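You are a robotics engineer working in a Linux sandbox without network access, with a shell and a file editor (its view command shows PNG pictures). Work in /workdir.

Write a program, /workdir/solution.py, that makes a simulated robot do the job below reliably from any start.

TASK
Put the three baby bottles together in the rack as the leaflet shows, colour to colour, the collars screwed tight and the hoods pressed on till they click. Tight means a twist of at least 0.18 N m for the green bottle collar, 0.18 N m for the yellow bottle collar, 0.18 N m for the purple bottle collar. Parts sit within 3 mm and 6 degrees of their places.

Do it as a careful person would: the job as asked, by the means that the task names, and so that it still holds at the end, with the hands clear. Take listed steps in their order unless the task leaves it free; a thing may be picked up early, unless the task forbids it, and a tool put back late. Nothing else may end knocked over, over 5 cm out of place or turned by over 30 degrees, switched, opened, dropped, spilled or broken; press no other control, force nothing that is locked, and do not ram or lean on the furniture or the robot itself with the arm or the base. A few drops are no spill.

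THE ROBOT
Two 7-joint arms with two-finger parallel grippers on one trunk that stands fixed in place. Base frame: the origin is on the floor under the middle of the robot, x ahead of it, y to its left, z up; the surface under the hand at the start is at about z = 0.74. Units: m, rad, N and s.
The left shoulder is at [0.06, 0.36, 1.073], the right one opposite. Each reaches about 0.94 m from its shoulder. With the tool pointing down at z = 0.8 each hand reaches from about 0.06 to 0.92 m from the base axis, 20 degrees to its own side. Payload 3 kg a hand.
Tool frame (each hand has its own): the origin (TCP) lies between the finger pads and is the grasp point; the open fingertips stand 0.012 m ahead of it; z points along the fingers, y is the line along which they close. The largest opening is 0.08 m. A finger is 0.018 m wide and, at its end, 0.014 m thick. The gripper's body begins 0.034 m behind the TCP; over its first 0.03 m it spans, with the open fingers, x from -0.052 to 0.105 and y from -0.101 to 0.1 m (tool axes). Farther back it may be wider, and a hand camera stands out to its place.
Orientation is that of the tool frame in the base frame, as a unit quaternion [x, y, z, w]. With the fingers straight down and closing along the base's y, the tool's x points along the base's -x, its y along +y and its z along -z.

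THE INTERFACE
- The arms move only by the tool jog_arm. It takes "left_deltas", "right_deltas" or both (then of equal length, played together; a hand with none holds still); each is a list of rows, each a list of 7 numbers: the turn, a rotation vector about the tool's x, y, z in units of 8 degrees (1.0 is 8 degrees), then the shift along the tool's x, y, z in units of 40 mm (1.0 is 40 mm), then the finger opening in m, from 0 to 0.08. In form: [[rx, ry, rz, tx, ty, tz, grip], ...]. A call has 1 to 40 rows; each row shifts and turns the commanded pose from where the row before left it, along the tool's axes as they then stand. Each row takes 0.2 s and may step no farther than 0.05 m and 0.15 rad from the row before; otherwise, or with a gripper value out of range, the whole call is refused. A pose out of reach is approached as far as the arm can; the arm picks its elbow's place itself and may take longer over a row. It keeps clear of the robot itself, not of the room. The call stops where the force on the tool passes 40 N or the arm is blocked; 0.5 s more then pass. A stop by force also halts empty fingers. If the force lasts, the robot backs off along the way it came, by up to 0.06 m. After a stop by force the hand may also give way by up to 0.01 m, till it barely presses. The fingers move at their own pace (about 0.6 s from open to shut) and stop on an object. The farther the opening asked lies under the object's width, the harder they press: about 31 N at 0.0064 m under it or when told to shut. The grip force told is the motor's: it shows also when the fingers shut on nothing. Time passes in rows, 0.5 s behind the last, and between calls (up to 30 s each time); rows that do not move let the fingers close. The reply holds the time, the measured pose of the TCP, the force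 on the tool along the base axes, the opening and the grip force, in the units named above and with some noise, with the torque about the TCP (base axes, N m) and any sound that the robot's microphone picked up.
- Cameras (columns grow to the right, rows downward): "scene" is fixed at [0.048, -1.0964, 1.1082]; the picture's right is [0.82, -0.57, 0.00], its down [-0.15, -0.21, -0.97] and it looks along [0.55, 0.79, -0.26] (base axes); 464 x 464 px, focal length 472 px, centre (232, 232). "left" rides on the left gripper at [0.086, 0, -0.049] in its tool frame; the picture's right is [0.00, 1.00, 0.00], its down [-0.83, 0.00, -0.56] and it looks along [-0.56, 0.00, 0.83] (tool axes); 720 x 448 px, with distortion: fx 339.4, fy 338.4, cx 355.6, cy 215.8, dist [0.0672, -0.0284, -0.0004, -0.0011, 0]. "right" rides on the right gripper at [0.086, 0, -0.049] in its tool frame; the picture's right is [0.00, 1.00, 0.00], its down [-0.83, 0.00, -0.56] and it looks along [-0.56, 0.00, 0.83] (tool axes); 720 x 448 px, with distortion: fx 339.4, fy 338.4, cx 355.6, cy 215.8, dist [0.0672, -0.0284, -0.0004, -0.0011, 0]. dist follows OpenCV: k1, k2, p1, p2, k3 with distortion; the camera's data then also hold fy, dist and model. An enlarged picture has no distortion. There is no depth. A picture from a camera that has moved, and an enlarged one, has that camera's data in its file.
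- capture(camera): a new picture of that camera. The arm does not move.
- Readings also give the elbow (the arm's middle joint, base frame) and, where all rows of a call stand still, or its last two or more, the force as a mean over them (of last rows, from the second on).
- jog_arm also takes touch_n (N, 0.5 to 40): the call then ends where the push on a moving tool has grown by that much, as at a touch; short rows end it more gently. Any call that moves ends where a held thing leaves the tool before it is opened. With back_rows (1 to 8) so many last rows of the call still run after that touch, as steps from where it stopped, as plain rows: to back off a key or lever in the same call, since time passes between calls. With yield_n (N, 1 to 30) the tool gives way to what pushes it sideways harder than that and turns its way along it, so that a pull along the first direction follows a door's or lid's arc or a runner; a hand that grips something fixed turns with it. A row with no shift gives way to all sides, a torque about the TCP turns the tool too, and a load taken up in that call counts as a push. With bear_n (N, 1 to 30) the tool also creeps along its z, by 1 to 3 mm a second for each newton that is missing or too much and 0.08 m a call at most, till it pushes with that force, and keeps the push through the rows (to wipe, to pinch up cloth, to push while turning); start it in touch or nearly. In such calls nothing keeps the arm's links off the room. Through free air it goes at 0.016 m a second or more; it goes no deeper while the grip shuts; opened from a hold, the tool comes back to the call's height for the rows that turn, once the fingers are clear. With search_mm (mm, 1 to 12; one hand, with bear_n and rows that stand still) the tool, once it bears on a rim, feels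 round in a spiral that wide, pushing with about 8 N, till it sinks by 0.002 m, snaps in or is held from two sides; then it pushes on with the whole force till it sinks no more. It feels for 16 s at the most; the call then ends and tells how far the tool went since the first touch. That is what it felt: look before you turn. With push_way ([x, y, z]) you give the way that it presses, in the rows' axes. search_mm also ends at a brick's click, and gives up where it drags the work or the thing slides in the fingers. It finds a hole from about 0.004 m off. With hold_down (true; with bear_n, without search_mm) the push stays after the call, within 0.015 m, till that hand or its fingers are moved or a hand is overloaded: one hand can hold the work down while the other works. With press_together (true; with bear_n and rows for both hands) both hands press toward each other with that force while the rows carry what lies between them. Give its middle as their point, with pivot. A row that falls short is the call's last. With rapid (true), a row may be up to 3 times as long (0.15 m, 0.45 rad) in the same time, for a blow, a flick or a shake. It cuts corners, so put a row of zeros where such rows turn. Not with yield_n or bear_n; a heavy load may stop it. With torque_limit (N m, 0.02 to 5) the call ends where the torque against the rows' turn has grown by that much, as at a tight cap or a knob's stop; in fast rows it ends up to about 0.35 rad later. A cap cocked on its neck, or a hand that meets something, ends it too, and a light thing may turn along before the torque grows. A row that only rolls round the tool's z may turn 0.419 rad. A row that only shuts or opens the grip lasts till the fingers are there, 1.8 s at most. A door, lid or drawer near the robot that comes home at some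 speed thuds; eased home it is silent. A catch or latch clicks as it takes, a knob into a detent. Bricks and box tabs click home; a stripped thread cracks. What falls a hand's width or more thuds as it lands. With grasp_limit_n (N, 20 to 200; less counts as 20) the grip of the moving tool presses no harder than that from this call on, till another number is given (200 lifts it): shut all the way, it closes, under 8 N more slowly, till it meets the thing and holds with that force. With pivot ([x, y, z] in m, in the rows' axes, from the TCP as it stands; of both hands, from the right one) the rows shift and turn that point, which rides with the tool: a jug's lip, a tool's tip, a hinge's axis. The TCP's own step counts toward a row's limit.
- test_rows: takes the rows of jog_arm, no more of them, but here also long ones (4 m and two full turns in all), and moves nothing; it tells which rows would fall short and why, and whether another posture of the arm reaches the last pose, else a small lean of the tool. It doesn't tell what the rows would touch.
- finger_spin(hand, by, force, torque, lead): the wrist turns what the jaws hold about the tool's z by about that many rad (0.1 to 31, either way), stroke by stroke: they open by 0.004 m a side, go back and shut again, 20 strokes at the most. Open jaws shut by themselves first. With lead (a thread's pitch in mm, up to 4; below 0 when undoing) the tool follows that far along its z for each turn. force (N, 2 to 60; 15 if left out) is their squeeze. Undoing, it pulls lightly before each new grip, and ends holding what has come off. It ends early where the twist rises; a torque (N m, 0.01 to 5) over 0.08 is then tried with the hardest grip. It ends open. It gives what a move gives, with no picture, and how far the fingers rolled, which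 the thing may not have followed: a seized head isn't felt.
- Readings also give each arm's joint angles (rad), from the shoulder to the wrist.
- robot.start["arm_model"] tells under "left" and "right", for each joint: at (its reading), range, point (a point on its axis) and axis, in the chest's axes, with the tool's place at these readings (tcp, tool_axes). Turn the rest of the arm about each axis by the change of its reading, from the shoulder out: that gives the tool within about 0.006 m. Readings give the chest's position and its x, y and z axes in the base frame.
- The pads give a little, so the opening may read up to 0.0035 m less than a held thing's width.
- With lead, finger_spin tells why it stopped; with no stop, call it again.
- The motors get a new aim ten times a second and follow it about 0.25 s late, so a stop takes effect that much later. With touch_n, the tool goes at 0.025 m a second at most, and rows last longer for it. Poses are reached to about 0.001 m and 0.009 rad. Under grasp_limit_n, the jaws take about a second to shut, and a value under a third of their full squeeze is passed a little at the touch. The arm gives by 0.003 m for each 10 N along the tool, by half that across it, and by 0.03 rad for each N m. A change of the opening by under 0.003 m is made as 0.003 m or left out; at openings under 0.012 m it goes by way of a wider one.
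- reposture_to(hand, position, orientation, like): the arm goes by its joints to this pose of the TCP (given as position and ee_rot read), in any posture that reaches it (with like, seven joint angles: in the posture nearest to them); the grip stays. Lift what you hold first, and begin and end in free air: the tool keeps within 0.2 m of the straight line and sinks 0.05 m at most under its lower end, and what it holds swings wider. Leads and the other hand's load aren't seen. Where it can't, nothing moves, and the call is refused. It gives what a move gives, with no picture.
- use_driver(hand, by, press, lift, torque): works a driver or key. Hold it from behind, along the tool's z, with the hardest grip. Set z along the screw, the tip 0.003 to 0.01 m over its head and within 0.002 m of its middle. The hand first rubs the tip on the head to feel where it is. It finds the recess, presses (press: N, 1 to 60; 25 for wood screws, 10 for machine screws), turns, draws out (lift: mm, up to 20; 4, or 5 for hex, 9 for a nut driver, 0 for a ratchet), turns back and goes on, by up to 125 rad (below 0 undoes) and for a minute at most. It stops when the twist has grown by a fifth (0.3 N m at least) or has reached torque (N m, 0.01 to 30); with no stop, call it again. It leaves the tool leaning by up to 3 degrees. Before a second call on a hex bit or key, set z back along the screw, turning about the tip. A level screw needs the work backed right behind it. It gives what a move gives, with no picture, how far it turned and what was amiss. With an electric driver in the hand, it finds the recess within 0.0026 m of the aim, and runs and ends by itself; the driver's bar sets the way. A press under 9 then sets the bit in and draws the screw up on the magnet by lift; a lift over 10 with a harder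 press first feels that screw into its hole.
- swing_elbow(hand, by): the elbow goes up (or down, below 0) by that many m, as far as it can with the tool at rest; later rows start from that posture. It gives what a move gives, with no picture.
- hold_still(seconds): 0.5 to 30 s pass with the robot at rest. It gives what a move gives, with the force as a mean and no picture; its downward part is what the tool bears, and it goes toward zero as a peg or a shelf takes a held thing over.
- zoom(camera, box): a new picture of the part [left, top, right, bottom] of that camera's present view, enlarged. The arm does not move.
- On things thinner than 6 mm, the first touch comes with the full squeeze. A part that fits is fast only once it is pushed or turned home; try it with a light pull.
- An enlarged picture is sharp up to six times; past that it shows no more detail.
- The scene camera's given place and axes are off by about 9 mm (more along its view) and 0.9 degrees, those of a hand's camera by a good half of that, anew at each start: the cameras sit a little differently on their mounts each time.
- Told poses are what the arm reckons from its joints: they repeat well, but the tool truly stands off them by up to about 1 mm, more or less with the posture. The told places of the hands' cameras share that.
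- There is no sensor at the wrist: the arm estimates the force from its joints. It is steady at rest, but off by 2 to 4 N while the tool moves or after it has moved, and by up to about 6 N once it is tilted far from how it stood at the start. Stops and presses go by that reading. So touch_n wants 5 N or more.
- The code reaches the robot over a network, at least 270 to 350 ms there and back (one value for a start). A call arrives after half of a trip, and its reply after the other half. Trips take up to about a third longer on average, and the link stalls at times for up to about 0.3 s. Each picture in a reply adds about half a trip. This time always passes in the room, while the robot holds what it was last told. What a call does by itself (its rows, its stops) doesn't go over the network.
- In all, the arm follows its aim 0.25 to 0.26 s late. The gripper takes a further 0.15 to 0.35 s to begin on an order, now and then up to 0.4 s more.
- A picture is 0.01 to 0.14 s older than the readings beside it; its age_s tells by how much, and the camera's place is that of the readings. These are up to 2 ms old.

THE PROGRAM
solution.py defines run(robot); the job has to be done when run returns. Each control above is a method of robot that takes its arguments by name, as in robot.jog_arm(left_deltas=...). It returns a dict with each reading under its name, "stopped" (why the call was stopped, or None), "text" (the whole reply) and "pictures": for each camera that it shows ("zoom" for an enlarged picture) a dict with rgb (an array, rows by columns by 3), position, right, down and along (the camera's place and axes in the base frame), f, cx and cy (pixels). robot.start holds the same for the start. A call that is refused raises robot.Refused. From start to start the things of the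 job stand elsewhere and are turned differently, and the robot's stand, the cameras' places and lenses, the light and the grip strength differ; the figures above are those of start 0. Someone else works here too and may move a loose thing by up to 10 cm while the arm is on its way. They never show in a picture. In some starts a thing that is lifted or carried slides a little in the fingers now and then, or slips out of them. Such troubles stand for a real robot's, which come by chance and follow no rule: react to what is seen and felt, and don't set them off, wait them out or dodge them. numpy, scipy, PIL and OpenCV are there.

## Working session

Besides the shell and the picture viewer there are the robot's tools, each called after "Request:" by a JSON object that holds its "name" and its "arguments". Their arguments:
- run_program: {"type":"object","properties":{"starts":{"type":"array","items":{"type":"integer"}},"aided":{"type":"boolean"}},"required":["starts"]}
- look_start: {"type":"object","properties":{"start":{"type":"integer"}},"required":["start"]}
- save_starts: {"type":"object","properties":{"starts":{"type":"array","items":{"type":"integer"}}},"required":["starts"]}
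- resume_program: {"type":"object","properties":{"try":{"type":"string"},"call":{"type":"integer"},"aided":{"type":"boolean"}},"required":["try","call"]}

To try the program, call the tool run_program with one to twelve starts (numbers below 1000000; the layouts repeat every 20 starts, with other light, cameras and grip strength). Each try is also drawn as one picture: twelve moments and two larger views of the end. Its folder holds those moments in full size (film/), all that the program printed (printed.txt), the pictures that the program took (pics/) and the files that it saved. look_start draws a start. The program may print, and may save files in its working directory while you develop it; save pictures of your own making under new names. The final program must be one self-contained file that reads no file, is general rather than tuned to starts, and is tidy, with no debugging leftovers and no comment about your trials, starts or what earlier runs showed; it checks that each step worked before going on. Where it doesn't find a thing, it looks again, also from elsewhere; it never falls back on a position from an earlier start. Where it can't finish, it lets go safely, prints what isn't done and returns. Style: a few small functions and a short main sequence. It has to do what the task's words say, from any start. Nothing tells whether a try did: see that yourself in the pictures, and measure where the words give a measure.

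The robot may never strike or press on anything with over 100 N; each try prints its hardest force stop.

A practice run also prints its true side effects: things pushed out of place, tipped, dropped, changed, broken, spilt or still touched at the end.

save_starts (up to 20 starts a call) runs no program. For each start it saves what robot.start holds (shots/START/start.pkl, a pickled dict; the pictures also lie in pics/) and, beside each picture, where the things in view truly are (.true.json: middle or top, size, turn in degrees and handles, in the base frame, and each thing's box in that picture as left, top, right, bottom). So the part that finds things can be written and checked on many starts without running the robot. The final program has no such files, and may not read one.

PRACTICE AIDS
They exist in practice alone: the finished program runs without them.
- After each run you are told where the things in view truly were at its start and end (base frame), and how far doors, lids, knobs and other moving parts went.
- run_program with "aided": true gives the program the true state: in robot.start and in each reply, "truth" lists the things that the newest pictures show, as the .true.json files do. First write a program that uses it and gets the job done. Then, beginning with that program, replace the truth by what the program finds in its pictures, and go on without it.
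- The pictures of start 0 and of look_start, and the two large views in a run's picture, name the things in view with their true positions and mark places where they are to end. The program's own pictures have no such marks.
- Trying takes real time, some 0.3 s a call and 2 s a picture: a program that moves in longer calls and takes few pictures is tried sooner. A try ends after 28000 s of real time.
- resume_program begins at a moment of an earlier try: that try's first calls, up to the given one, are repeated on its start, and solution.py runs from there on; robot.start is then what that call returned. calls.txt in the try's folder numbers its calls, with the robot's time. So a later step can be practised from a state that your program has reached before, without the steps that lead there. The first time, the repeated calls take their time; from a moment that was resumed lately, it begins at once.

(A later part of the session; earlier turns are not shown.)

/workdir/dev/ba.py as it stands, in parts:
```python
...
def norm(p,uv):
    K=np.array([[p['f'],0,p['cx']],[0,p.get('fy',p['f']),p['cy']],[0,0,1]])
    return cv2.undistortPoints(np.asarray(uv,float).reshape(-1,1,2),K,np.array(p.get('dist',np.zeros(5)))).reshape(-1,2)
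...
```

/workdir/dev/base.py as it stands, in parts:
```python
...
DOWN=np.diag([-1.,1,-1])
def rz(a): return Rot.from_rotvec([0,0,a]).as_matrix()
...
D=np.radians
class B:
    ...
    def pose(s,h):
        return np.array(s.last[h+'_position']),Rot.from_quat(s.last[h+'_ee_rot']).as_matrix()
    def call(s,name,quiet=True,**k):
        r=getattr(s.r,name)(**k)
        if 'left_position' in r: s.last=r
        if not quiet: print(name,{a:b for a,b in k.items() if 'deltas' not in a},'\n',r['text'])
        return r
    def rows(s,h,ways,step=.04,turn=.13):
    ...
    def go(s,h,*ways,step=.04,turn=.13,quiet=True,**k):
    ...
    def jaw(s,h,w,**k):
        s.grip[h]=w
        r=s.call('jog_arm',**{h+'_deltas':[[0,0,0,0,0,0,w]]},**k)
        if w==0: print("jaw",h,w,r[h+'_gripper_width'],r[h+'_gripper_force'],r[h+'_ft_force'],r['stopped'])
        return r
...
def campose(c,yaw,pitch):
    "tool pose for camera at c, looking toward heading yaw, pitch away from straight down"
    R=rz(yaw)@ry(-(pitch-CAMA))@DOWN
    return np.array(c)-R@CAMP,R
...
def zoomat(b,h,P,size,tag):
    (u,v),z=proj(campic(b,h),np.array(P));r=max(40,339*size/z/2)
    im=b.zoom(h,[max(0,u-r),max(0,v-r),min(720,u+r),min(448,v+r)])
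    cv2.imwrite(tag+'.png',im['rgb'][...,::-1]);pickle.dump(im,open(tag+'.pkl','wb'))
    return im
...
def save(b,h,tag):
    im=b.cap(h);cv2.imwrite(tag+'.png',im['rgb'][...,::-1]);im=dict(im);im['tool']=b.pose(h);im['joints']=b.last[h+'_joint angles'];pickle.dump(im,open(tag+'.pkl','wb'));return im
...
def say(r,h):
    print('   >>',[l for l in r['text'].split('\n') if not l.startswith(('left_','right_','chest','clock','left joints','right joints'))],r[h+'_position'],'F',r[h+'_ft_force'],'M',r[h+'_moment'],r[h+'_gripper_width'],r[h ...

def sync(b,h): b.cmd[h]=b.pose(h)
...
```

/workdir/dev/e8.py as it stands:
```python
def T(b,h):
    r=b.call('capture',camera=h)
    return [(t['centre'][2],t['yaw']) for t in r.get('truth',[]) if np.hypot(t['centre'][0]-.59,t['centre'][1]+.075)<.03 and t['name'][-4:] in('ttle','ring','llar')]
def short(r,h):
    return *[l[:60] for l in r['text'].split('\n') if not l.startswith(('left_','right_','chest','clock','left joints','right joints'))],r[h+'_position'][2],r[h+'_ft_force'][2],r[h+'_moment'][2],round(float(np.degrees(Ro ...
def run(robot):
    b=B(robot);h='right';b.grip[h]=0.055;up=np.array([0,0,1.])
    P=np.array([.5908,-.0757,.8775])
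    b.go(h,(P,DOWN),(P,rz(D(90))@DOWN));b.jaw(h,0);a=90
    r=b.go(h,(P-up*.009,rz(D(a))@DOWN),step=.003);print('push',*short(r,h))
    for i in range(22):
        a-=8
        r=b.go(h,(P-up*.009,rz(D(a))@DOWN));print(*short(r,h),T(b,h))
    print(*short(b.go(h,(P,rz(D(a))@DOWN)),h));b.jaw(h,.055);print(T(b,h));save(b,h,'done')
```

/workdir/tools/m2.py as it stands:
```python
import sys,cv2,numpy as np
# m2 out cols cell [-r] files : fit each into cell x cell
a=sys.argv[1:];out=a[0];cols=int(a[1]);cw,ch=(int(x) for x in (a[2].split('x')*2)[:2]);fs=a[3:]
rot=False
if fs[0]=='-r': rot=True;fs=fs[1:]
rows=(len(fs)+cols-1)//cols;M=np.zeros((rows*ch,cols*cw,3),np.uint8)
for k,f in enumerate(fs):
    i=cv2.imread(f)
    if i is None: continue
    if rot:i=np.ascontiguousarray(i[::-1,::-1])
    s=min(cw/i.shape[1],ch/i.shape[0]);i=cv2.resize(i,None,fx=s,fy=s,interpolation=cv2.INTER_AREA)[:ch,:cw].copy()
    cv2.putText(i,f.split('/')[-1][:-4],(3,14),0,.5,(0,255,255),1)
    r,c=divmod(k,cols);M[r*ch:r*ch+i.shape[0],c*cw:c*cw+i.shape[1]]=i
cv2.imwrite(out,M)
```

Request:
{"name": "resume_program", "arguments": {"try": "runs/013_start0", "call": 128, "aided": true}}

```text
start 0: the program ran to its end; ended at 275 s after 51 calls; force stops 0; side effects: none; picture: runs/014_start0/film.png
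truly, at the start (base frame, m): green banded baby bottle middle [0.663, 0.317, 0.799], turned 114.0 degrees; green handle ring middle [0.586, 0.069, 0.765], turned 171.0 degrees; vent straw middle [0.346, -0.535, 0.752], turned -177.0 degrees; bottle teat middle [0.445, -0.115, 0.759], turned 170.0 degrees; yellow banded baby bottle middle [0.787, 0.221, 0.799], turned 149.0 degrees; yellow handle ring middle [0.404, 0.239, 0.765], turned 3.0 degrees; vent straw middle [0.734, -0.488, 0.752], turned 50.0 degrees; bottle teat middle [0.359, -0.359, 0.759], turned -69.0 degrees; purple banded baby bottle middle [0.45, 0.024, 0.799], turned -173.0 degrees; purple handle ring middle [0.41, 0.13, 0.765], turned -25.0 degrees; vent straw middle [0.437, -0.444, 0.752], turned 165.0 degrees; bottle teat middle [0.48, -0.278, 0.759], turned 55.0 degrees; green bottle collar middle [0.358, -0.093, 0.75], turned 122.0 degrees; green bottle hood middle [0.635, -0.678, 0.764], turned 49.0 degrees; yellow bottle collar middle [0.606, 0.181, 0.75], turned 172.0 degrees; yellow bottle hood middle [0.464, -0.561, 0.764], turned 70.0 degrees
truly, at the end (base frame, m): green banded baby bottle middle [0.592, -0.076, 0.807], turned 56.0 degrees; green handle ring middle [0.592, -0.076, 0.827], turned 26.0 degrees; vent straw middle [0.346, -0.535, 0.752], turned -177.0 degrees; bottle teat middle [0.591, -0.075, 0.887], turned 105.0 degrees; yellow banded baby bottle middle [0.787, 0.221, 0.799], turned 149.0 degrees; yellow handle ring middle [0.404, 0.239, 0.765], turned 3.0 degrees; vent straw middle [0.734, -0.488, 0.752], turned 50.0 degrees; bottle teat middle [0.359, -0.359, 0.759], turned -69.0 degrees; purple banded baby bottle middle [0.45, 0.024, 0.799], turned -173.0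 degrees; purple handle ring middle [0.41, 0.13, 0.765], turned -25.0 degrees; vent straw middle [0.591, -0.075, 0.83], turned -14.0 degrees; bottle teat middle [0.48, -0.278, 0.759], turned 55.0 degrees; green bottle collar middle [0.592, -0.076, 0.862], turned -40.0 degrees; green bottle hood middle [0.635, -0.678, 0.764], turned 49.0 degrees; yellow bottle collar middle [0.606, 0.181, 0.75], turned 172.0 degrees; yellow bottle hood middle [0.464, -0.561, 0.764], turned 70.0 degrees
jaw right 0 0.041 30.6 [-0.7, 1.0, -0.3] None
push 0.8779 17.0 0.07 89.7 0.0412
0.8777 15.5 0.09 82.0 0.041 [(0.807, 123.0), (0.827, 93.0), (0.863, 128.0)]
0.8773 14.7 0.02 74.1 0.041 [(0.807, 121.0), (0.827, 92.0), (0.862, 120.0)]
0.8771 17.1 0.04 66.0 0.041 [(0.807, 121.0), (0.827, 92.0), (0.862, 112.0)]
0.877 12.4 0.07 58.0 0.041 [(0.807, 120.0), (0.827, 91.0), (0.862, 104.0)]
0.8769 13.1 0.15 49.8 0.041 [(0.807, 120.0), (0.827, 91.0), (0.862, 96.0)]
0.8767 12.1 0.18 41.8 0.0412 [(0.806, 120.0), (0.826, 91.0), (0.862, 88.0)]
0.8766 13.4 0.1 34.1 0.0412 [(0.806, 120.0), (0.826, 91.0), (0.862, 80.0)]
0.8765 12.9 0.05 26.1 0.041 [(0.806, 120.0), (0.826, 91.0), (0.862, 72.0)]
0.8764 11.1 0.08 17.8 0.041 [(0.806, 120.0), (0.826, 90.0), (0.862, 64.0)]
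0.8762 11.1 0.03 10.0 0.041 [(0.806, 120.0), (0.826, 90.0), (0.861, 56.0)]
0.8761 13.6 0.03 1.8 0.041 [(0.806, 119.0), (0.826, 90.0), (0.861, 48.0)]
0.8757 12.5 0.14 -6.0 0.041 [(0.806, 119.0), (0.826, 90.0), (0.861, 40.0)]
0.8755 11.9 0.14 -14.1 0.041 [(0.806, 119.0), (0.826, 89.0), (0.861, 32.0)]
0.8753 10.7 0.18 -22.1 0.041 [(0.806, 119.0), (0.826, 89.0), (0.861, 24.0)]
0.8754 11.0 0.34 -29.7 0.041 [(0.806, 112.0), (0.826, 83.0), (0.861, 16.0)]
0.8755 8.8 0.27 -37.7 0.041 [(0.806, 104.0), (0.826, 75.0), (0.861, 8.0)]
0.8756 9.2 0.29 -45.6 0.041 [(0.806, 97.0), (0.826, 67.0), (0.861, 0.0)]
0.8756 11.4 0.28 -53.5 0.041 [(0.806, 89.0), (0.826, 59.0), (0.861, -8.0)]
0.8757 8.5 0.15 -61.8 0.041 [(0.806, 80.0), (0.826, 51.0), (0.861, -16.0)]
0.8756 10.6 0.26 -69.6 0.041 [(0.806, 72.0), (0.826, 43.0), (0.861, -24.0)]
0.8756 9.9 0.13 -77.7 0.041 [(0.806, 64.0), (0.826, 35.0), (0.861, -32.0)]
0.8756 8.8 0.07 -85.8 0.041 [(0.806, 56.0), (0.826, 27.0), (0.861, -40.0)]
0.8774 -2.3 -0.07 -86.1 0.041
[(0.807, 56.0), (0.827, 26.0), (0.862, -40.0)]
```

```bash
cd /workdir
python3 - <<'E'
s=open('/workdir/dev/e6.py').read()
i=s.index('def run')
s=s[:i]+'''def run(robot):
    b=B(robot);h='right';b.grip[h]=0.055;up=np.array([0,0,1.])
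    P=np.array([.5915,-.076,.8775])
    for F in (0,0,8,14,20,26,30):
        b.go(h,(P,DOWN),(P,rz(D(80))@DOWN));b.jaw(h,0)
        k=dict(bear_n=F) if F else {}
        if F: b.call('jog_arm',right_deltas=[[0,0,0,0,0,0,0]]*8,**k)
        t0=T(b,h);M=[];FZ=[]
        for i in range(12):
            r=b.call('jog_arm',right_deltas=[[0,0,.75,0,0,0,0]]*2,**k);M.append(r[h+'_moment'][2]);FZ.append(r[h+'_ft_force'][2])
            if len(short(r,h))>5: print(short(r,h))
        print(F,np.round(np.mean(FZ),1),'M',np.round(np.mean(M),3),M,t0,T(b,h),r[h+'_gripper_width'],r[h+'_position'])
        for i in range(8):
            if b.last[h+'_ft_force'][2]<3: break
            b.call('jog_arm',right_deltas=[[0,0,0,0,0,-max(.001,b.last[h+'_ft_force'][2]/3500)/.04,0]])
        b.jaw(h,.055);sync(b,h)
'''
open('/workdir/dev/e8.py','w').write(s)
E
sed -i 's/if w==0: print("jaw"/if w==0 and not os.path.exists("\/workdir\/dev\/quiet"): print("jaw"/' dev/base.py; touch dev/quiet
cat dev/base.py dev/e8.py > solution.py
```

```text
(no output)
```

Request:
{"name": "resume_program", "arguments": {"try": "runs/014_start0", "call": 179, "aided": true}}

```text
start 0: the program ran to its end; ended at 480 s after 141 calls; force stops 12, the hardest at 59 N; side effects: none; picture: runs/015_start0/film.png
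truly, at the start (base frame, m): green banded baby bottle middle [0.663, 0.317, 0.799], turned 114.0 degrees; green handle ring middle [0.586, 0.069, 0.765], turned 171.0 degrees; vent straw middle [0.346, -0.535, 0.752], turned -177.0 degrees; bottle teat middle [0.445, -0.115, 0.759], turned 170.0 degrees; yellow banded baby bottle middle [0.787, 0.221, 0.799], turned 149.0 degrees; yellow handle ring middle [0.404, 0.239, 0.765], turned 3.0 degrees; vent straw middle [0.734, -0.488, 0.752], turned 50.0 degrees; bottle teat middle [0.359, -0.359, 0.759], turned -69.0 degrees; purple banded baby bottle middle [0.45, 0.024, 0.799], turned -173.0 degrees; purple handle ring middle [0.41, 0.13, 0.765], turned -25.0 degrees; vent straw middle [0.437, -0.444, 0.752], turned 165.0 degrees; bottle teat middle [0.48, -0.278, 0.759], turned 55.0 degrees; green bottle collar middle [0.358, -0.093, 0.75], turned 122.0 degrees; green bottle hood middle [0.635, -0.678, 0.764], turned 49.0 degrees; yellow bottle collar middle [0.606, 0.181, 0.75], turned 172.0 degrees; yellow bottle hood middle [0.464, -0.561, 0.764], turned 70.0 degrees
truly, at the end (base frame, m): green banded baby bottle middle [0.462, -0.078, 0.768], turned -119.0 degrees; green handle ring middle [0.444, -0.068, 0.768], turned -119.0 degrees; vent straw middle [0.346, -0.535, 0.752], turned -177.0 degrees; bottle teat middle [0.392, -0.039, 0.768], turned -119.0 degrees; yellow banded baby bottle middle [0.787, 0.221, 0.799], turned 149.0 degrees; yellow handle ring middle [0.404, 0.239, 0.765], turned 3.0 degrees; vent straw middle [0.734, -0.488, 0.752], turned 50.0 degrees; bottle teat middle [0.359, -0.359, 0.759], turned -69.0 degrees; purple banded baby bottle middle [0.45, 0.024, 0.799], turned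 -173.0 degrees; purple handle ring middle [0.41, 0.13, 0.765], turned -25.0 degrees; vent straw middle [0.442, -0.066, 0.767], turned -119.0 degrees; bottle teat middle [0.48, -0.278, 0.759], turned 55.0 degrees; green bottle collar middle [0.413, -0.051, 0.768], turned -119.0 degrees; green bottle hood middle [0.635, -0.678, 0.764], turned 49.0 degrees; yellow bottle collar middle [0.606, 0.181, 0.75], turned 172.0 degrees; yellow bottle hood middle [0.464, -0.561, 0.764], turned 70.0 degrees
8, 0.1, 56.5, 0.0)
('stops so far: 2, the hardest at 59 N', 0.7926, -1.0, 0.13, 44.9, 0.0)
('stops so far: 3, the hardest at 59 N', 'stopped in row 2 (right hand): the force on the tool passed ', 0.7825, 0.7, 0.06, 34.8, 0.0)
('stops so far: 4, the hardest at 59 N', 'stopped in row 2 (right hand): the force on the tool passed ', 0.7825, -0.6, 0.08, 31.7, 0.0)
('stops so far: 5, the hardest at 59 N', 'stopped in row 2 (right hand): the force on the tool passed ', 0.7824, -0.4, 0.1, 26.7, 0.0)
('stops so far: 6, the hardest at 59 N', 'stopped in row 2 (right hand): the force on the tool passed ', 0.7823, -1.0, 0.08, 20.6, 0.0)
('stops so far: 7, the hardest at 59 N', 'stopped in row 2 (right hand): the force on the tool passed ', 0.7821, -0.7, 0.09, 13.1, 0.0)
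('stops so far: 8, the hardest at 59 N', 'stopped in row 2 (right hand): the force on the tool passed ', 0.7822, 0.6, 0.16, 11.0, 0.0)
('stops so far: 8, the hardest at 59 N', 0.7822, 22.5, 0.14, -0.8, 0.0002)
('stops so far: 9, the hardest at 59 N', 'stopped in row 2 (right hand): the force on the tool passed ', 0.7826, 1.1, 0.12, -8.3, 0.0)
('stops so far: 9, the hardest at 59 N', 0.7822, 23.0, 0.09, -20.3, 0.0009)
26 3.7 M 0.121 [0.3, 0.1, 0.13, 0.06, 0.08, 0.1, 0.08, 0.09, 0.16, 0.14, 0.12, 0.09] [] [] 0.0009 [0.5985, -0.0774, 0.7822]
('stops so far: 9, the hardest at 59 N', 0.8178, -0.6, 0.09, 67.8, 0.0)
('stops so far: 9, the hardest at 59 N', 0.8058, 0.3, 0.18, 55.7, 0.0)
('stops so far: 9, the hardest at 59 N', 0.7935, 1.1, 0.11, 43.4, 0.0)
('stops so far: 9, the hardest at 59 N', 0.7824, 0.9, 0.07, 31.7, 0.0)
('stops so far: 9, the hardest at 59 N', 0.7822, 24.4, 0.13, 19.6, 0.0)
('stops so far: 9, the hardest at 59 N', 0.7821, 33.7, 0.29, 7.8, 0.0)
('stops so far: 10, the hardest at 59 N', 'stopped in row 2 (right hand): the force on the tool passed ', 0.7823, 0.2, -0.04, 7.0, 0.0)
('stops so far: 11, the hardest at 59 N', 'stopped in row 2 (right hand): the force on the tool passed ', 0.7822, 0.7, -0.06, 4.6, 0.0)
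('stops so far: 12, the hardest at 59 N', 'stopped in row 2 (right hand): the force on the tool passed ', 0.7822, 0.7, 0.01, -6.4, 0.0)
('stops so far: 12, the hardest at 59 N', 0.7821, 23.5, -0.05, -18.5, 0.0)
('stops so far: 12, the hardest at 59 N', 0.7822, 30.4, 0.12, -30.4, 0.0)
('stops so far: 12, the hardest at 59 N', 0.7823, 33.2, 0.27, -42.3, 0.0)
30 12.4 M 0.093 [0.09, 0.18, 0.11, 0.07, 0.13, 0.29, -0.04, -0.06, 0.01, -0.05, 0.12, 0.27] [] [] 0.0 [0.6002, -0.082, 0.7823]
```

```bash
cd /workdir; grep -v "^('stops" runs/015_start0/printed.txt | cut -c1-330 | head -16
```

```text
0 -0.4 M 0.012 [0.07, 0.04, 0.1, 0.0, 0.03, -0.04, 0.06, 0.09, -0.02, -0.08, -0.07, -0.03] [(0.807, 56.0), (0.827, 26.0), (0.863, -40.0)] [(0.807, -88.0), (0.827, -118.0), (0.863, 176.0)] 0.0424 [0.5911, -0.0754, 0.8773]
0 -0.2 M 0.029 [-0.09, -0.09, 0.04, 0.08, 0.01, -0.01, -0.05, 0.11, 0.11, 0.04, 0.11, 0.09] [(0.807, -80.0), (0.827, -110.0), (0.863, -177.0)] [(0.807, 136.0), (0.827, 107.0), (0.863, 40.0)] 0.0412 [0.5918, -0.0768, 0.8774]
8 7.8 M 0.128 [0.09, 0.2, 0.15, 0.23, 0.18, 0.2, 0.14, 0.17, 0.05, -0.05, 0.09, 0.08] [(0.806, 136.0), (0.826, 106.0), (0.861, 40.0)] [(0.806, -8.0), (0.826, -38.0), (0.861, -105.0)] 0.0416 [0.5917, -0.0745, 0.8754]
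14 14.2 M 0.048 [-0.15, -0.03, 0.02, 0.02, 0.11, 0.05, 0.06, 0.11, 0.19, 0.01, 0.19, -0.01] [(0.811, -11.0), (0.83, -40.0), (0.864, -61.0)] [(0.811, -12.0), (0.83, -42.0), (0.864, -107.0)] 0.0 [0.595, -0.0763, 0.8851]
20 4.0 M 0.15 [-0.09, 0.02, 0.13, 0.26, 0.16, 0.2, 0.19, 0.22, 0.18, 0.04, 0.19, 0.3] [(0.81, -19.0)] [] 0.0002 [0.5932, -0.0755, 0.7602]
26 3.7 M 0.121 [0.3, 0.1, 0.13, 0.06, 0.08, 0.1, 0.08, 0.09, 0.16, 0.14, 0.12, 0.09] [] [] 0.0009 [0.5985, -0.0774, 0.7822]
30 12.4 M 0.093 [0.09, 0.18, 0.11, 0.07, 0.13, 0.29, -0.04, -0.06, 0.01, -0.05, 0.12, 0.27] [] [] 0.0 [0.6002, -0.082, 0.7823]
```

```bash
cd /workdir/runs/015_start0; ls pics | grep png | tr '\n' ' '; python3 ../../tools/m2.py ../../view/a.png 3 560x350 -r $(ls pics/*right.png | sed -n 5,10p); sed -n 214,240p calls.txt | awk '{printf "%s | ",$0}'
```

```text
215_right.png 218_right.png 232_right.png 237_right.png 251_right.png 256_right.png 270_right.png 278_right.png 292_right.png 301_right.png 315_right.png 325_right.png 338_right.png 348_right.png 362_right.png 214 328.9 s jog_arm | 215 330.9 s jog_arm | 216 333.3 s jog_arm | 217 333.6 s capture | 218 335.0 s jog_arm | 219 336.2 s jog_arm | 220 337.4 s jog_arm | 221 338.9 s jog_arm | 222 340.1 s jog_arm | 223 341.5 s jog_arm | 224 342.7 s jog_arm | 225 344.0 s jog_arm | 226 345.3 s jog_arm | 227 346.5 s jog_arm | 228 347.8 s jog_arm | 229 349.0 s jog_arm | 230 349.3 s capture | 231 350.5 s jog_arm | 232 351.6 s jog_arm | 233 353.5 s jog_arm | 234 358.3 s jog_arm | 235 360.1 s jog_arm | 236 362.5 s jog_arm | 237 362.8 s capture | 238 364.2 s jog_arm | 239 365.4 s jog_arm | 240 366.6 s jog_arm | 
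```

View /workdir/view/a.png

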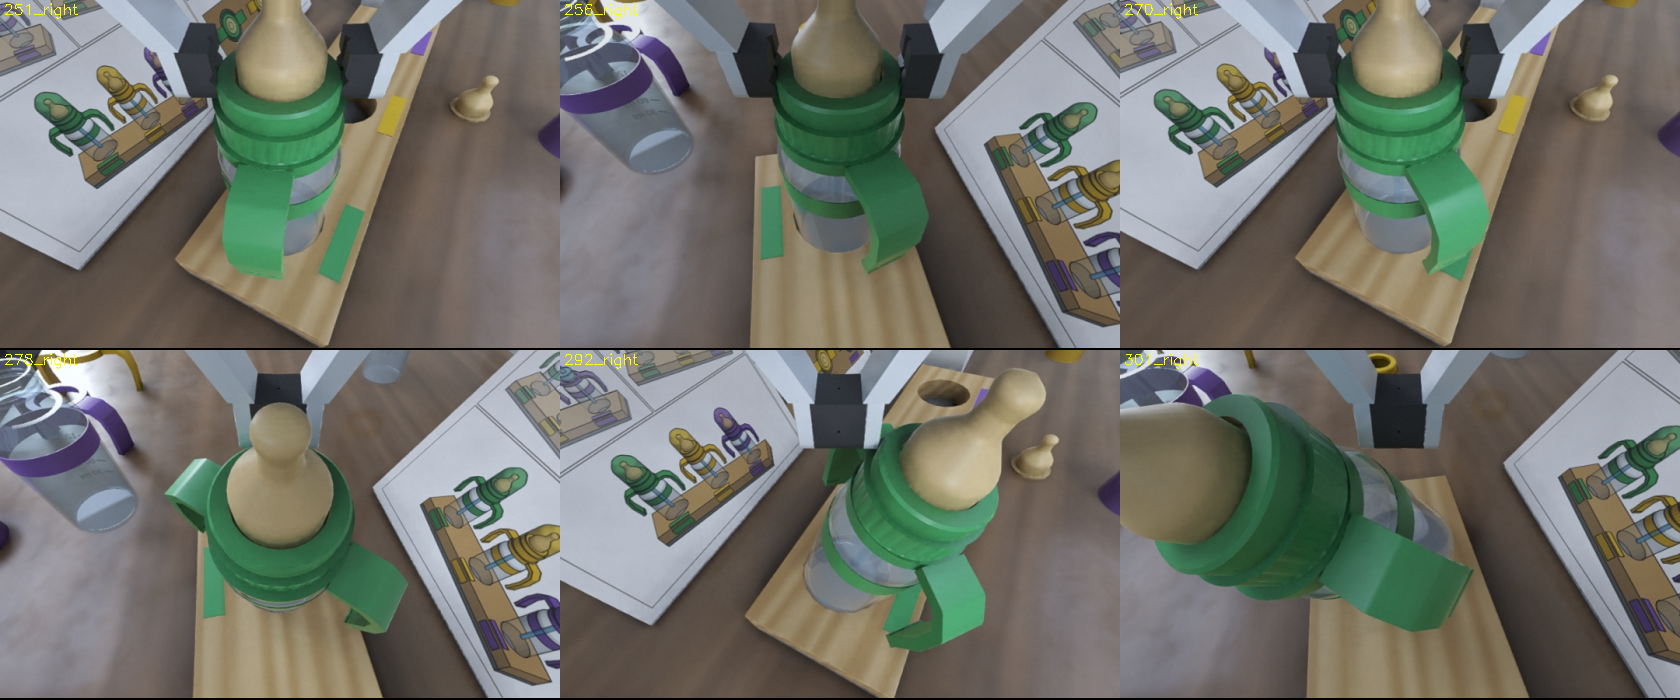

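```bash
cd /workdir; python3 - <<'E'
s=open('/workdir/dev/e6.py').read()
i=s.index('def run')
s=s[:i]+'''def run(robot):
    b=B(robot);h='right';b.grip[h]=0.0;up=np.array([0,0,1.])
    P=np.array([.5915,-.076,.8765])
    def st(tag):
        r=b.last;print(tag,r[h+'_position'],r[h+'_ft_force'],r[h+'_gripper_width'],np.round(np.degrees(Rot.from_matrix(b.pose(h)[1]@DOWN.T).as_rotvec()),1),r['stopped'])
    for F in (14,20,26,30):
        for i in range(8):
            if b.last[h+'_ft_force'][2]<3: break
            b.call('jog_arm',right_deltas=[[0,0,0,0,0,-max(.001,b.last[h+'_ft_force'][2]/3500)/.04,0]])
        st('unl');b.jaw(h,.058);sync(b,h);st('open')
        b.go(h,(P,DOWN),(P,rz(D(80))@DOWN));st('back');b.jaw(h,0);st('shut')
        if b.last[h+'_gripper_width']<.039: T(b,h);return
        k=dict(bear_n=F) if F else {}
        b.call('jog_arm',right_deltas=[[0,0,0,0,0,0,0]]*8,**k);st('bear')
        t0=T(b,h);M=[];FZ=[]
        for i in range(12):
            if b.last[h+'_gripper_width']<.039: st('lost');T(b,h);return
            r=b.call('jog_arm',right_deltas=[[0,0,.75,0,0,0,0]]*2,**k);M.append(r[h+'_moment'][2]);FZ.append(r[h+'_ft_force'][2])
            if len(short(r,h))>5: print(short(r,h))
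        print(F,np.round(np.mean(FZ),1),'M',np.round(np.mean(M),3),M,t0,T(b,h));st('end')
'''
open('/workdir/dev/e8.py','w').write(s)
E
cat dev/base.py dev/e8.py > solution.py
```

```text
(no output)
```

Request:
{"name": "resume_program", "arguments": {"try": "runs/015_start0", "call": 229, "aided": true}}

```text
start 0: the program ran to its end; ended at 472 s after 85 calls; force stops 2, the hardest at 42 N; side effects: bb collar green is still touched; bb teat0 is still touched; picture: runs/016_start0/film.png
truly, at the start (base frame, m): green banded baby bottle middle [0.663, 0.317, 0.799], turned 114.0 degrees; green handle ring middle [0.586, 0.069, 0.765], turned 171.0 degrees; vent straw middle [0.346, -0.535, 0.752], turned -177.0 degrees; bottle teat middle [0.445, -0.115, 0.759], turned 170.0 degrees; yellow banded baby bottle middle [0.787, 0.221, 0.799], turned 149.0 degrees; yellow handle ring middle [0.404, 0.239, 0.765], turned 3.0 degrees; vent straw middle [0.734, -0.488, 0.752], turned 50.0 degrees; bottle teat middle [0.359, -0.359, 0.759], turned -69.0 degrees; purple banded baby bottle middle [0.45, 0.024, 0.799], turned -173.0 degrees; purple handle ring middle [0.41, 0.13, 0.765], turned -25.0 degrees; vent straw middle [0.437, -0.444, 0.752], turned 165.0 degrees; bottle teat middle [0.48, -0.278, 0.759], turned 55.0 degrees; green bottle collar middle [0.358, -0.093, 0.75], turned 122.0 degrees; green bottle hood middle [0.635, -0.678, 0.764], turned 49.0 degrees; yellow bottle collar middle [0.606, 0.181, 0.75], turned 172.0 degrees; yellow bottle hood middle [0.464, -0.561, 0.764], turned 70.0 degrees
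truly, at the end (base frame, m): green banded baby bottle middle [0.593, -0.073, 0.806], turned -167.0 degrees; green handle ring middle [0.593, -0.073, 0.825], turned 163.0 degrees; vent straw middle [0.346, -0.535, 0.752], turned -177.0 degrees; bottle teat middle [0.596, -0.074, 0.884], turned -122.0 degrees; yellow banded baby bottle middle [0.787, 0.221, 0.799], turned 149.0 degrees; yellow handle ring middle [0.404, 0.239, 0.765], turned 3.0 degrees; vent straw middle [0.734, -0.488, 0.752], turned 50.0 degrees; bottle teat middle [0.359, -0.359, 0.759], turned -69.0 degrees; purple banded baby bottle middle [0.45, 0.024, 0.799], turned -173.0 degrees; purple handle ring middle [0.41, 0.13, 0.765], turned -25.0 degrees; vent straw middle [0.594, -0.074, 0.827], turned 119.0 degrees; bottle teat middle [0.48, -0.278, 0.759], turned 55.0 degrees; green bottle collar middle [0.594, -0.073, 0.861], turned 96.0 degrees; green bottle hood middle [0.635, -0.678, 0.764], turned 49.0 degrees; yellow bottle collar middle [0.606, 0.181, 0.75], turned 172.0 degrees; yellow bottle hood middle [0.464, -0.561, 0.764], turned 70.0 degrees
 0.44, 0.39, 0.43, 0.78, 0.3, 0.56, 0.42, 0.42, 0.25, 0.47, 0.27] [(0.806, -139.0), (0.826, -169.0), (0.861, 125.0)] [(0.806, 86.0), (0.826, 56.0), (0.861, -11.0)]
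end [0.5925, -0.0743, 0.8692] [-2.1, 0.0, 17.0] 0.0465 [  0.4   0.  -63.3] None
unl [0.5918, -0.0752, 0.8699] [0.4, 3.5, 2.8] 0.0464 [  0.6  -0.1 -64.3] None
open [0.5911, -0.0759, 0.8701] [0.7, 0.5, 4.1] 0.0583 [  0.1  -0.2 -64.3] None
back [0.591, -0.0761, 0.8753] [1.6, 1.3, -2.2] 0.0583 [ 0.1  0.1 80.3] None
shut [0.5912, -0.0762, 0.8758] [0.9, 1.5, -2.0] 0.0454 [ 0.1  0.1 80. ] None
bear [0.5922, -0.0753, 0.8718] [-5.4, -2.8, 26.0] 0.0456 [ 0.  -0.5 80.2] None
26 25.3 M 0.648 [0.46, 0.6, 0.31, 0.74, 0.55, 0.87, 0.63, 0.82, 0.54, 0.82, 0.64, 0.79] [(0.806, 69.0), (0.826, 39.0), (0.861, -25.0)] [(0.806, -65.0), (0.825, -95.0), (0.86, -162.0)]
end [0.5927, -0.074, 0.8688] [-5.2, -0.9, 27.3] 0.0462 [  0.1  -0.5 -62.4] None
unl [0.5925, -0.0755, 0.8708] [1.2, 0.8, 2.8] 0.0462 [  0.2  -0.1 -63.9] None
open [0.5915, -0.0747, 0.8707] [-0.9, 1.4, 4.2] 0.0581 [  0.2   0.4 -63.9] None
back [0.5915, -0.0775, 0.8747] [-0.4, 1.0, 0.3] 0.0581 [ 0.   0.4 79.9] None
shut [0.5912, -0.0772, 0.8748] [-0.4, 1.6, -0.2] 0.0467 [ 0.   0.4 79.7] None
bear [0.5925, -0.0758, 0.8694] [-6.8, -3.4, 30.5] 0.0467 [ 0.2 -0.1 79.9] None
('stops so far: 1, the hardest at 42 N', 'stopped in row 2 (right hand): the force on the tool passed ', 0.8704, 4.0, -0.15, 64.1, 0.0469)
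('stops so far: 1, the hardest at 42 N', 0.8702, 26.0, 0.48, 53.2, 0.0467)
('stops so far: 2, the hardest at 42 N', 'stopped in row 1 (right hand): the force on the tool passed ', 0.8708, 6.2, 0.0, 52.7, 0.0467)
('stops so far: 2, the hardest at 42 N', 0.8703, 30.7, 0.18, 41.5, 0.0467)
('stops so far: 2, the hardest at 42 N', 0.8699, 34.8, 0.05, 29.1, 0.046)
('stops so far: 2, the hardest at 42 N', 0.8693, 27.5, 0.45, 17.7, 0.0456)
('stops so far: 2, the hardest at 42 N', 0.8693, 28.8, 0.58, 5.8, 0.0456)
('stops so far: 2, the hardest at 42 N', 0.8691, 27.4, 0.98, -5.6, 0.0458)
('stops so far: 2, the hardest at 42 N', 0.869, 31.4, 0.9, -17.7, 0.046)
('stops so far: 2, the hardest at 42 N', 0.8687, 30.3, 0.7, -29.8, 0.0462)
('stops so far: 2, the hardest at 42 N', 0.8687, 31.7, 0.64, -42.3, 0.046)
30 25.1 M 0.426 [0.3, -0.15, 0.48, 0.0, 0.18, 0.05, 0.45, 0.58, 0.98, 0.9, 0.7, 0.64] [(0.806, -66.0), (0.826, -96.0), (0.861, -163.0)] [(0.806, -167.0), (0.825, 163.0), (0.861, 96.0)]
end [0.597, -0.0755, 0.8687] [-4.6, -8.9, 31.7] 0.046 [  0.6  -0.5 -42.3] None
```

```bash
cd /workdir; head -14 runs/016_start0/printed.txt | cut -c1-250; grep -n "sound\|crack\|click" runs/016_start0/printed.txt | head
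```

```text
unl [0.5914, -0.075, 0.8762] [-0.2, 0.9, 2.9] 0.0416 [ -0.1  -0.2 -64.2] None
open [0.5913, -0.0748, 0.8765] [0.3, -0.6, -0.6] 0.0576 [ -0.4  -0.4 -64.2] None
back [0.5915, -0.0772, 0.874] [0.3, 1.7, -2.6] 0.0576 [ 0.  -0.1 80.1] None
shut [0.5915, -0.077, 0.8741] [-0.7, 1.6, -1.7] 0.0465 [ 0.  -0.1 80. ] None
bear [0.5921, -0.076, 0.8726] [-3.1, -0.6, 13.9] 0.0465 [ 0.  -0.4 80.2] None
14 13.0 M 0.273 [0.35, 0.15, 0.22, 0.21, 0.27, 0.09, 0.34, 0.33, 0.45, 0.22, 0.48, 0.17] [(0.806, -8.0), (0.826, -38.0), (0.861, -105.0)] [(0.806, -134.0), (0.826, -164.0), (0.861, 130.0)]
end [0.5926, -0.0758, 0.8693] [-1.0, -2.2, 15.1] 0.0458 [  0.1   0.  -63.5] None
unl [0.5919, -0.0766, 0.8702] [1.6, 2.7, 2.5] 0.0456 [  0.6  -0.1 -63.9] None
open [0.5918, -0.0769, 0.8701] [0.4, 0.9, 4.3] 0.0576 [  0.1   0.  -63.9] None
back [0.5908, -0.0759, 0.8759] [-0.9, 1.7, 0.1] 0.0576 [ 0.1 -0.1 79.9] None
shut [0.5908, -0.076, 0.8754] [-0.2, 1.3, -0.9] 0.0454 [ 0.1 -0.1 79.6] None
bear [0.5918, -0.075, 0.8735] [-5.1, -1.2, 22.3] 0.0454 [ 0.1 -0.5 79.7] None
20 18.8 M 0.428 [0.4, 0.44, 0.39, 0.43, 0.78, 0.3, 0.56, 0.42, 0.42, 0.25, 0.47, 0.27] [(0.806, -139.0), (0.826, -169.0), (0.861, 125.0)] [(0.806, 86.0), (0.826, 56.0), (0.861, -11.0)]
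end [0.5925, -0.0743, 0.8692] [-2.1, 0.0, 17.0] 0.0465 [  0.4   0.  -63.3] None
```

```bash
cd /workdir
cat > dev/e9.py <<'E'
def T(b,h):
    r=b.call('capture',camera=h)
    print([(t['name'][-6:],t['centre'],t['yaw'],t['tilt']) for t in r.get('truth',[]) if np.hypot(t['centre'][0]-.59,t['centre'][1]+.075)<.03 and t['name'][-4:] in('hood','llar')])
def settle(b,h,p,R):
    for i in range(3):
        b.go(h,(p,R),step=.01)
        q,Q=b.pose(h)
        if np.linalg.norm(q-p)<.0006: break
        b.cmd[h]=(q,Q)
def run(robot):
    b=B(robot);h='right';b.grip[h]=0.06;up=np.array([0,0,1.])
    G=np.array([.5915,-.076,.864]);P=np.array([.635,-.678,.74])
    b.go(h,(G+up*.11,b.cmd[h][1]),(G+up*.11,DOWN),(P+up*.23,DOWN),(P+up*.08,DOWN));settle(b,h,P+up*.08,DOWN)
    b.go(h,(P+up*.027,DOWN),step=.01);say(b.jaw(h,0,grasp_limit_n=200),h);save(b,h,'a_hood')
    b.go(h,(P+up*.24,DOWN),(G+up*.12,DOWN),(G+up*.08,DOWN));settle(b,h,G+up*.075,DOWN);save(b,h,'b_over');T(b,h)
    say(b.go(h,(G+up*.02,DOWN),step=.004,touch_n=6),h);T(b,h);save(b,h,'c_touch')
    for F in (6,10,14,18,22,26):
        say(b.call('jog_arm',right_deltas=[[0,0,0,0,0,0,0]]*6,bear_n=F),h);T(b,h)
    save(b,h,'d_on')
    for i in range(12):
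        say(b.call('jog_arm',right_deltas=[[0,0,0,0,0,-.0015/.04,0]]),h) if i>5 else b.call('jog_arm',right_deltas=[[0,0,0,0,0,-.0015/.04,0]])
    T(b,h)
E
cat dev/base.py dev/e9.py > solution.py
```

```text
(no output)
```

Request:
{"name": "resume_program", "arguments": {"try": "runs/014_start0", "call": 179, "aided": true}}

```text
start 0: the program ran to its end; ended at 333 s after 41 calls; force stops 0; side effects: bb hood green is still touched; picture: runs/017_start0/film.png
truly, at the start (base frame, m): green banded baby bottle middle [0.663, 0.317, 0.799], turned 114.0 degrees; green handle ring middle [0.586, 0.069, 0.765], turned 171.0 degrees; vent straw middle [0.346, -0.535, 0.752], turned -177.0 degrees; bottle teat middle [0.445, -0.115, 0.759], turned 170.0 degrees; yellow banded baby bottle middle [0.787, 0.221, 0.799], turned 149.0 degrees; yellow handle ring middle [0.404, 0.239, 0.765], turned 3.0 degrees; vent straw middle [0.734, -0.488, 0.752], turned 50.0 degrees; bottle teat middle [0.359, -0.359, 0.759], turned -69.0 degrees; purple banded baby bottle middle [0.45, 0.024, 0.799], turned -173.0 degrees; purple handle ring middle [0.41, 0.13, 0.765], turned -25.0 degrees; vent straw middle [0.437, -0.444, 0.752], turned 165.0 degrees; bottle teat middle [0.48, -0.278, 0.759], turned 55.0 degrees; green bottle collar middle [0.358, -0.093, 0.75], turned 122.0 degrees; green bottle hood middle [0.635, -0.678, 0.764], turned 49.0 degrees; yellow bottle collar middle [0.606, 0.181, 0.75], turned 172.0 degrees; yellow bottle hood middle [0.464, -0.561, 0.764], turned 70.0 degrees
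truly, at the end (base frame, m): green banded baby bottle middle [0.592, -0.076, 0.811], turned 55.0 degrees; green handle ring middle [0.593, -0.077, 0.832], turned 26.0 degrees; vent straw middle [0.346, -0.535, 0.752], turned -177.0 degrees; yellow banded baby bottle middle [0.787, 0.221, 0.799], turned 149.0 degrees; yellow handle ring middle [0.404, 0.239, 0.765], turned 3.0 degrees; vent straw middle [0.734, -0.488, 0.752], turned 50.0 degrees; bottle teat middle [0.359, -0.359, 0.759], turned -69.0 degrees; purple banded baby bottle middle [0.45, 0.024, 0.799], turned -173.0 degrees; purple handle ring middle [0.41, 0.13, 0.765], turned -25.0 degrees; vent straw middle [0.592, -0.076, 0.835], turned -14.0 degrees; bottle teat middle [0.48, -0.278, 0.759], turned 55.0 degrees; green bottle collar middle [0.593, -0.076, 0.867], turned -41.0 degrees; green bottle hood middle [0.593, -0.076, 0.893], turned 47.0 degrees; yellow bottle collar middle [0.606, 0.181, 0.75], turned 172.0 degrees; yellow bottle hood middle [0.464, -0.561, 0.764], turned 70.0 degrees; purple bottle collar middle [0.352, 0.004, 0.75], turned -27.0 degrees
   >> [] [0.6346, -0.6775, 0.7672] F [0.7, 1.5, -0.3] M [-0.14, 0.02, 0.17] 0.0439 30.9 289.1
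[('collar', [0.592, -0.076, 0.862], -40.0, 0), ('e hood', [0.592, -0.076, 0.936], 48.0, 0)]
go right [ 0.5915 -0.076   0.884 ] err [ 1.3  0.4 15.1] 0.26 stopped in row 12 (right hand): the force on the tool change F [0.1, 1.7, -0.7] w 0.0473 t 302.8
   >> ["stopped in row 12 (right hand): the force on the tool changed by as much as was asked; the commanded pose now lies on the row's line, as far along as the tool got"] [0.5928, -0.0756, 0.8991] F [0.1, 1.7, -0.7] M [-0.27, -0.09, -0.04] 0.0473 30.8 302.8
[('collar', [0.592, -0.076, 0.862], -40.0, 0), ('e hood', [0.594, -0.076, 0.896], 48.0, 0)]
   >> [] [0.5929, -0.0757, 0.8917] F [-1.2, -0.4, 5.5] M [-0.09, -0.04, 0.12] 0.0471 30.4 305.8
[('collar', [0.593, -0.076, 0.862], -40.0, 0), ('e hood', [0.594, -0.076, 0.889], 47.0, 1)]
   >> [] [0.5928, -0.0755, 0.8913] F [-1.0, 0.0, 9.2] M [-0.19, -0.02, 0.06] 0.0471 31.5 308.3
[('collar', [0.593, -0.076, 0.861], -40.0, 0), ('e hood', [0.594, -0.076, 0.888], 47.0, 0)]
   >> [] [0.593, -0.0754, 0.8912] F [-2.2, -1.0, 13.9] M [-0.19, -0.01, 0.02] 0.0471 30.9 310.9
[('collar', [0.593, -0.076, 0.861], -40.0, 0), ('e hood', [0.594, -0.076, 0.888], 47.0, 0)]
   >> ['heard: snap'] [0.5932, -0.0748, 0.8915] F [-5.1, -0.2, 18.7] M [-0.34, 0.01, 0.01] 0.0471 31.1 313.5
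[('collar', [0.594, -0.075, 0.863], -41.0, 1), ('e hood', [0.594, -0.075, 0.889], 47.0, 1)]
   >> [] [0.5934, -0.0745, 0.8915] F [-5.9, -1.1, 24.4] M [-0.36, -0.11, 0.01] 0.0471 30.9 316.0
[('collar', [0.594, -0.075, 0.863], -41.0, 1), ('e hood', [0.594, -0.075, 0.889], 47.0, 1)]
   >> [] [0.5935, -0.0745, 0.8914] F [-6.5, -0.8, 25.9] M [-0.31, -0.07, 0.01] 0.0471 30.8 318.7
[('collar', [0.594, -0.075, 0.863], -41.0, 1), ('e hood', [0.595, -0.075, 0.889], 47.0, 1)]
   >> [] [0.593, -0.0752, 0.8914] F [-0.6, 1.9, 6.8] M [-0.15, -0.16, 0.13] 0.0471 31.3 327.3
   >> [] [0.593, -0.0753, 0.8914] F [-0.1, 2.2, 4.7] M [-0.12, -0.18, 0.13] 0.0471 30.8 328.3
   >> [] [0.5927, -0.0761, 0.8915] F [0.6, 1.6, 1.3] M [-0.04, -0.12, 0.13] 0.0471 30.4 329.4
   >> [] [0.5926, -0.076, 0.8919] F [-0.1, 2.3, -1.4] M [-0.23, -0.06, 0.08] 0.0471 30.9 330.4
   >> [] [0.5925, -0.0759, 0.8944] F [0.9, 2.3, -0.9] M [-0.18, 0.04, 0.01] 0.0471 31.2 331.5
   >> [] [0.5925, -0.0762, 0.8959] F [0.6, 1.2, -1.4] M [-0.07, 0.0, -0.05] 0.0471 30.9 332.5
[('collar', [0.593, -0.076, 0.867], -41.0, 1), ('e hood', [0.593, -0.076, 0.893], 47.0, 1)]
```

```bash
cd /workdir; cd $(ls -d runs/*/ | tail -1); pwd; head -6 printed.txt | cut -c1-250; python3 ../../tools/m2.py ../../view/a.png 4 450x280 -r a_hood.png b_over.png c_touch.png d_on.png
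```

```text
/workdir/runs/017_start0
   >> [] [0.6346, -0.6775, 0.7672] F [0.7, 1.5, -0.3] M [-0.14, 0.02, 0.17] 0.0439 30.9 289.1
[('collar', [0.592, -0.076, 0.862], -40.0, 0), ('e hood', [0.592, -0.076, 0.936], 48.0, 0)]
go right [ 0.5915 -0.076   0.884 ] err [ 1.3  0.4 15.1] 0.26 stopped in row 12 (right hand): the force on the tool change F [0.1, 1.7, -0.7] w 0.0473 t 302.8
   >> ["stopped in row 12 (right hand): the force on the tool changed by as much as was asked; the commanded pose now lies on the row's line, as far along as the tool got"] [0.5928, -0.0756, 0.8991] F [0.1, 1.7, -0.7] M [-0.27, -0.09, -0.04] 0.0473 3
[('collar', [0.592, -0.076, 0.862], -40.0, 0), ('e hood', [0.594, -0.076, 0.896], 48.0, 0)]
   >> [] [0.5929, -0.0757, 0.8917] F [-1.2, -0.4, 5.5] M [-0.09, -0.04, 0.12] 0.0471 30.4 305.8
```

View /workdir/view/a.png

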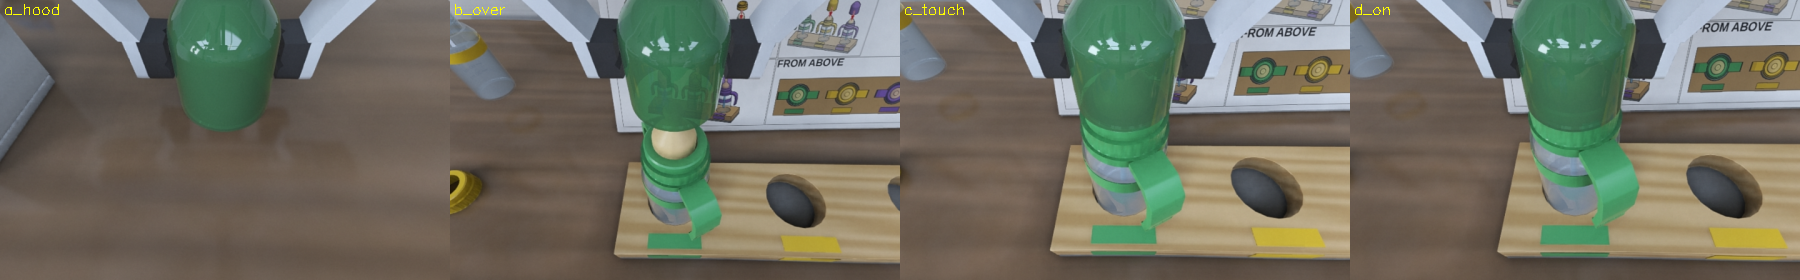

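```bash
cd /workdir
for r in 008 015 016; do stat -c '%n %y' runs/${r}_start0/solution.py runs/${r}_start0/printed.txt runs/${r}_start0/film.png | cut -c1-60; done
cat > dev/e10.py <<'E'
def run(robot):
    b=B(robot)
    for W in ([(np.array([.95,-.4,.8]),DOWN)],[(np.array([.6,-.4,.9]),rz(D(-140))@DOWN)],[(np.array([.6,-.4,.9]),DOWN)]):
        r=robot.test_rows(right_deltas=b.rows('right',W,step=5,turn=5));print({k:v for k,v in r.items() if k in('text','stopped') or not k.startswith(('left','right','chest'))})
    T=np.array([.55,0.05,1.05])
    b.go('right',([.5,-.45,1.1],DOWN));b.go('left',(T,DOWN))
    b.go('right',campose([.55,-.33,1.1],D(90),D(70)));save(b,'right','h0');zoomat(b,'right',T+[-.02,0,.08],.26,'z0')
    b.go('left',(T,rz(D(-90))@DOWN));save(b,'right','h1');zoomat(b,'right',T+[0,0,.08],.26,'z1');zoomat(b,'right',T+[0,0,.02],.1,'z2')
    print(b.last['text'])
E
cat dev/base.py dev/e10.py > solution.py
```

```text
runs/008_start0/solution.py 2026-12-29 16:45:05.974110334 +0
runs/008_start0/printed.txt 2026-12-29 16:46:20.991585571 +0
runs/008_start0/film.png 1970-01-01 00:00:00.000000000 +0000
runs/015_start0/solution.py 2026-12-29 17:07:57.137455376 +0
runs/015_start0/printed.txt 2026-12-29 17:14:19.071656349 +0
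runs/015_start0/film.png 1970-01-01 00:00:00.000000000 +0000
runs/016_start0/solution.py 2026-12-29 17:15:40.703879634 +0
runs/016_start0/printed.txt 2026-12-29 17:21:53.215675504 +0
runs/016_start0/film.png 1970-01-01 00:00:00.000000000 +0000
```

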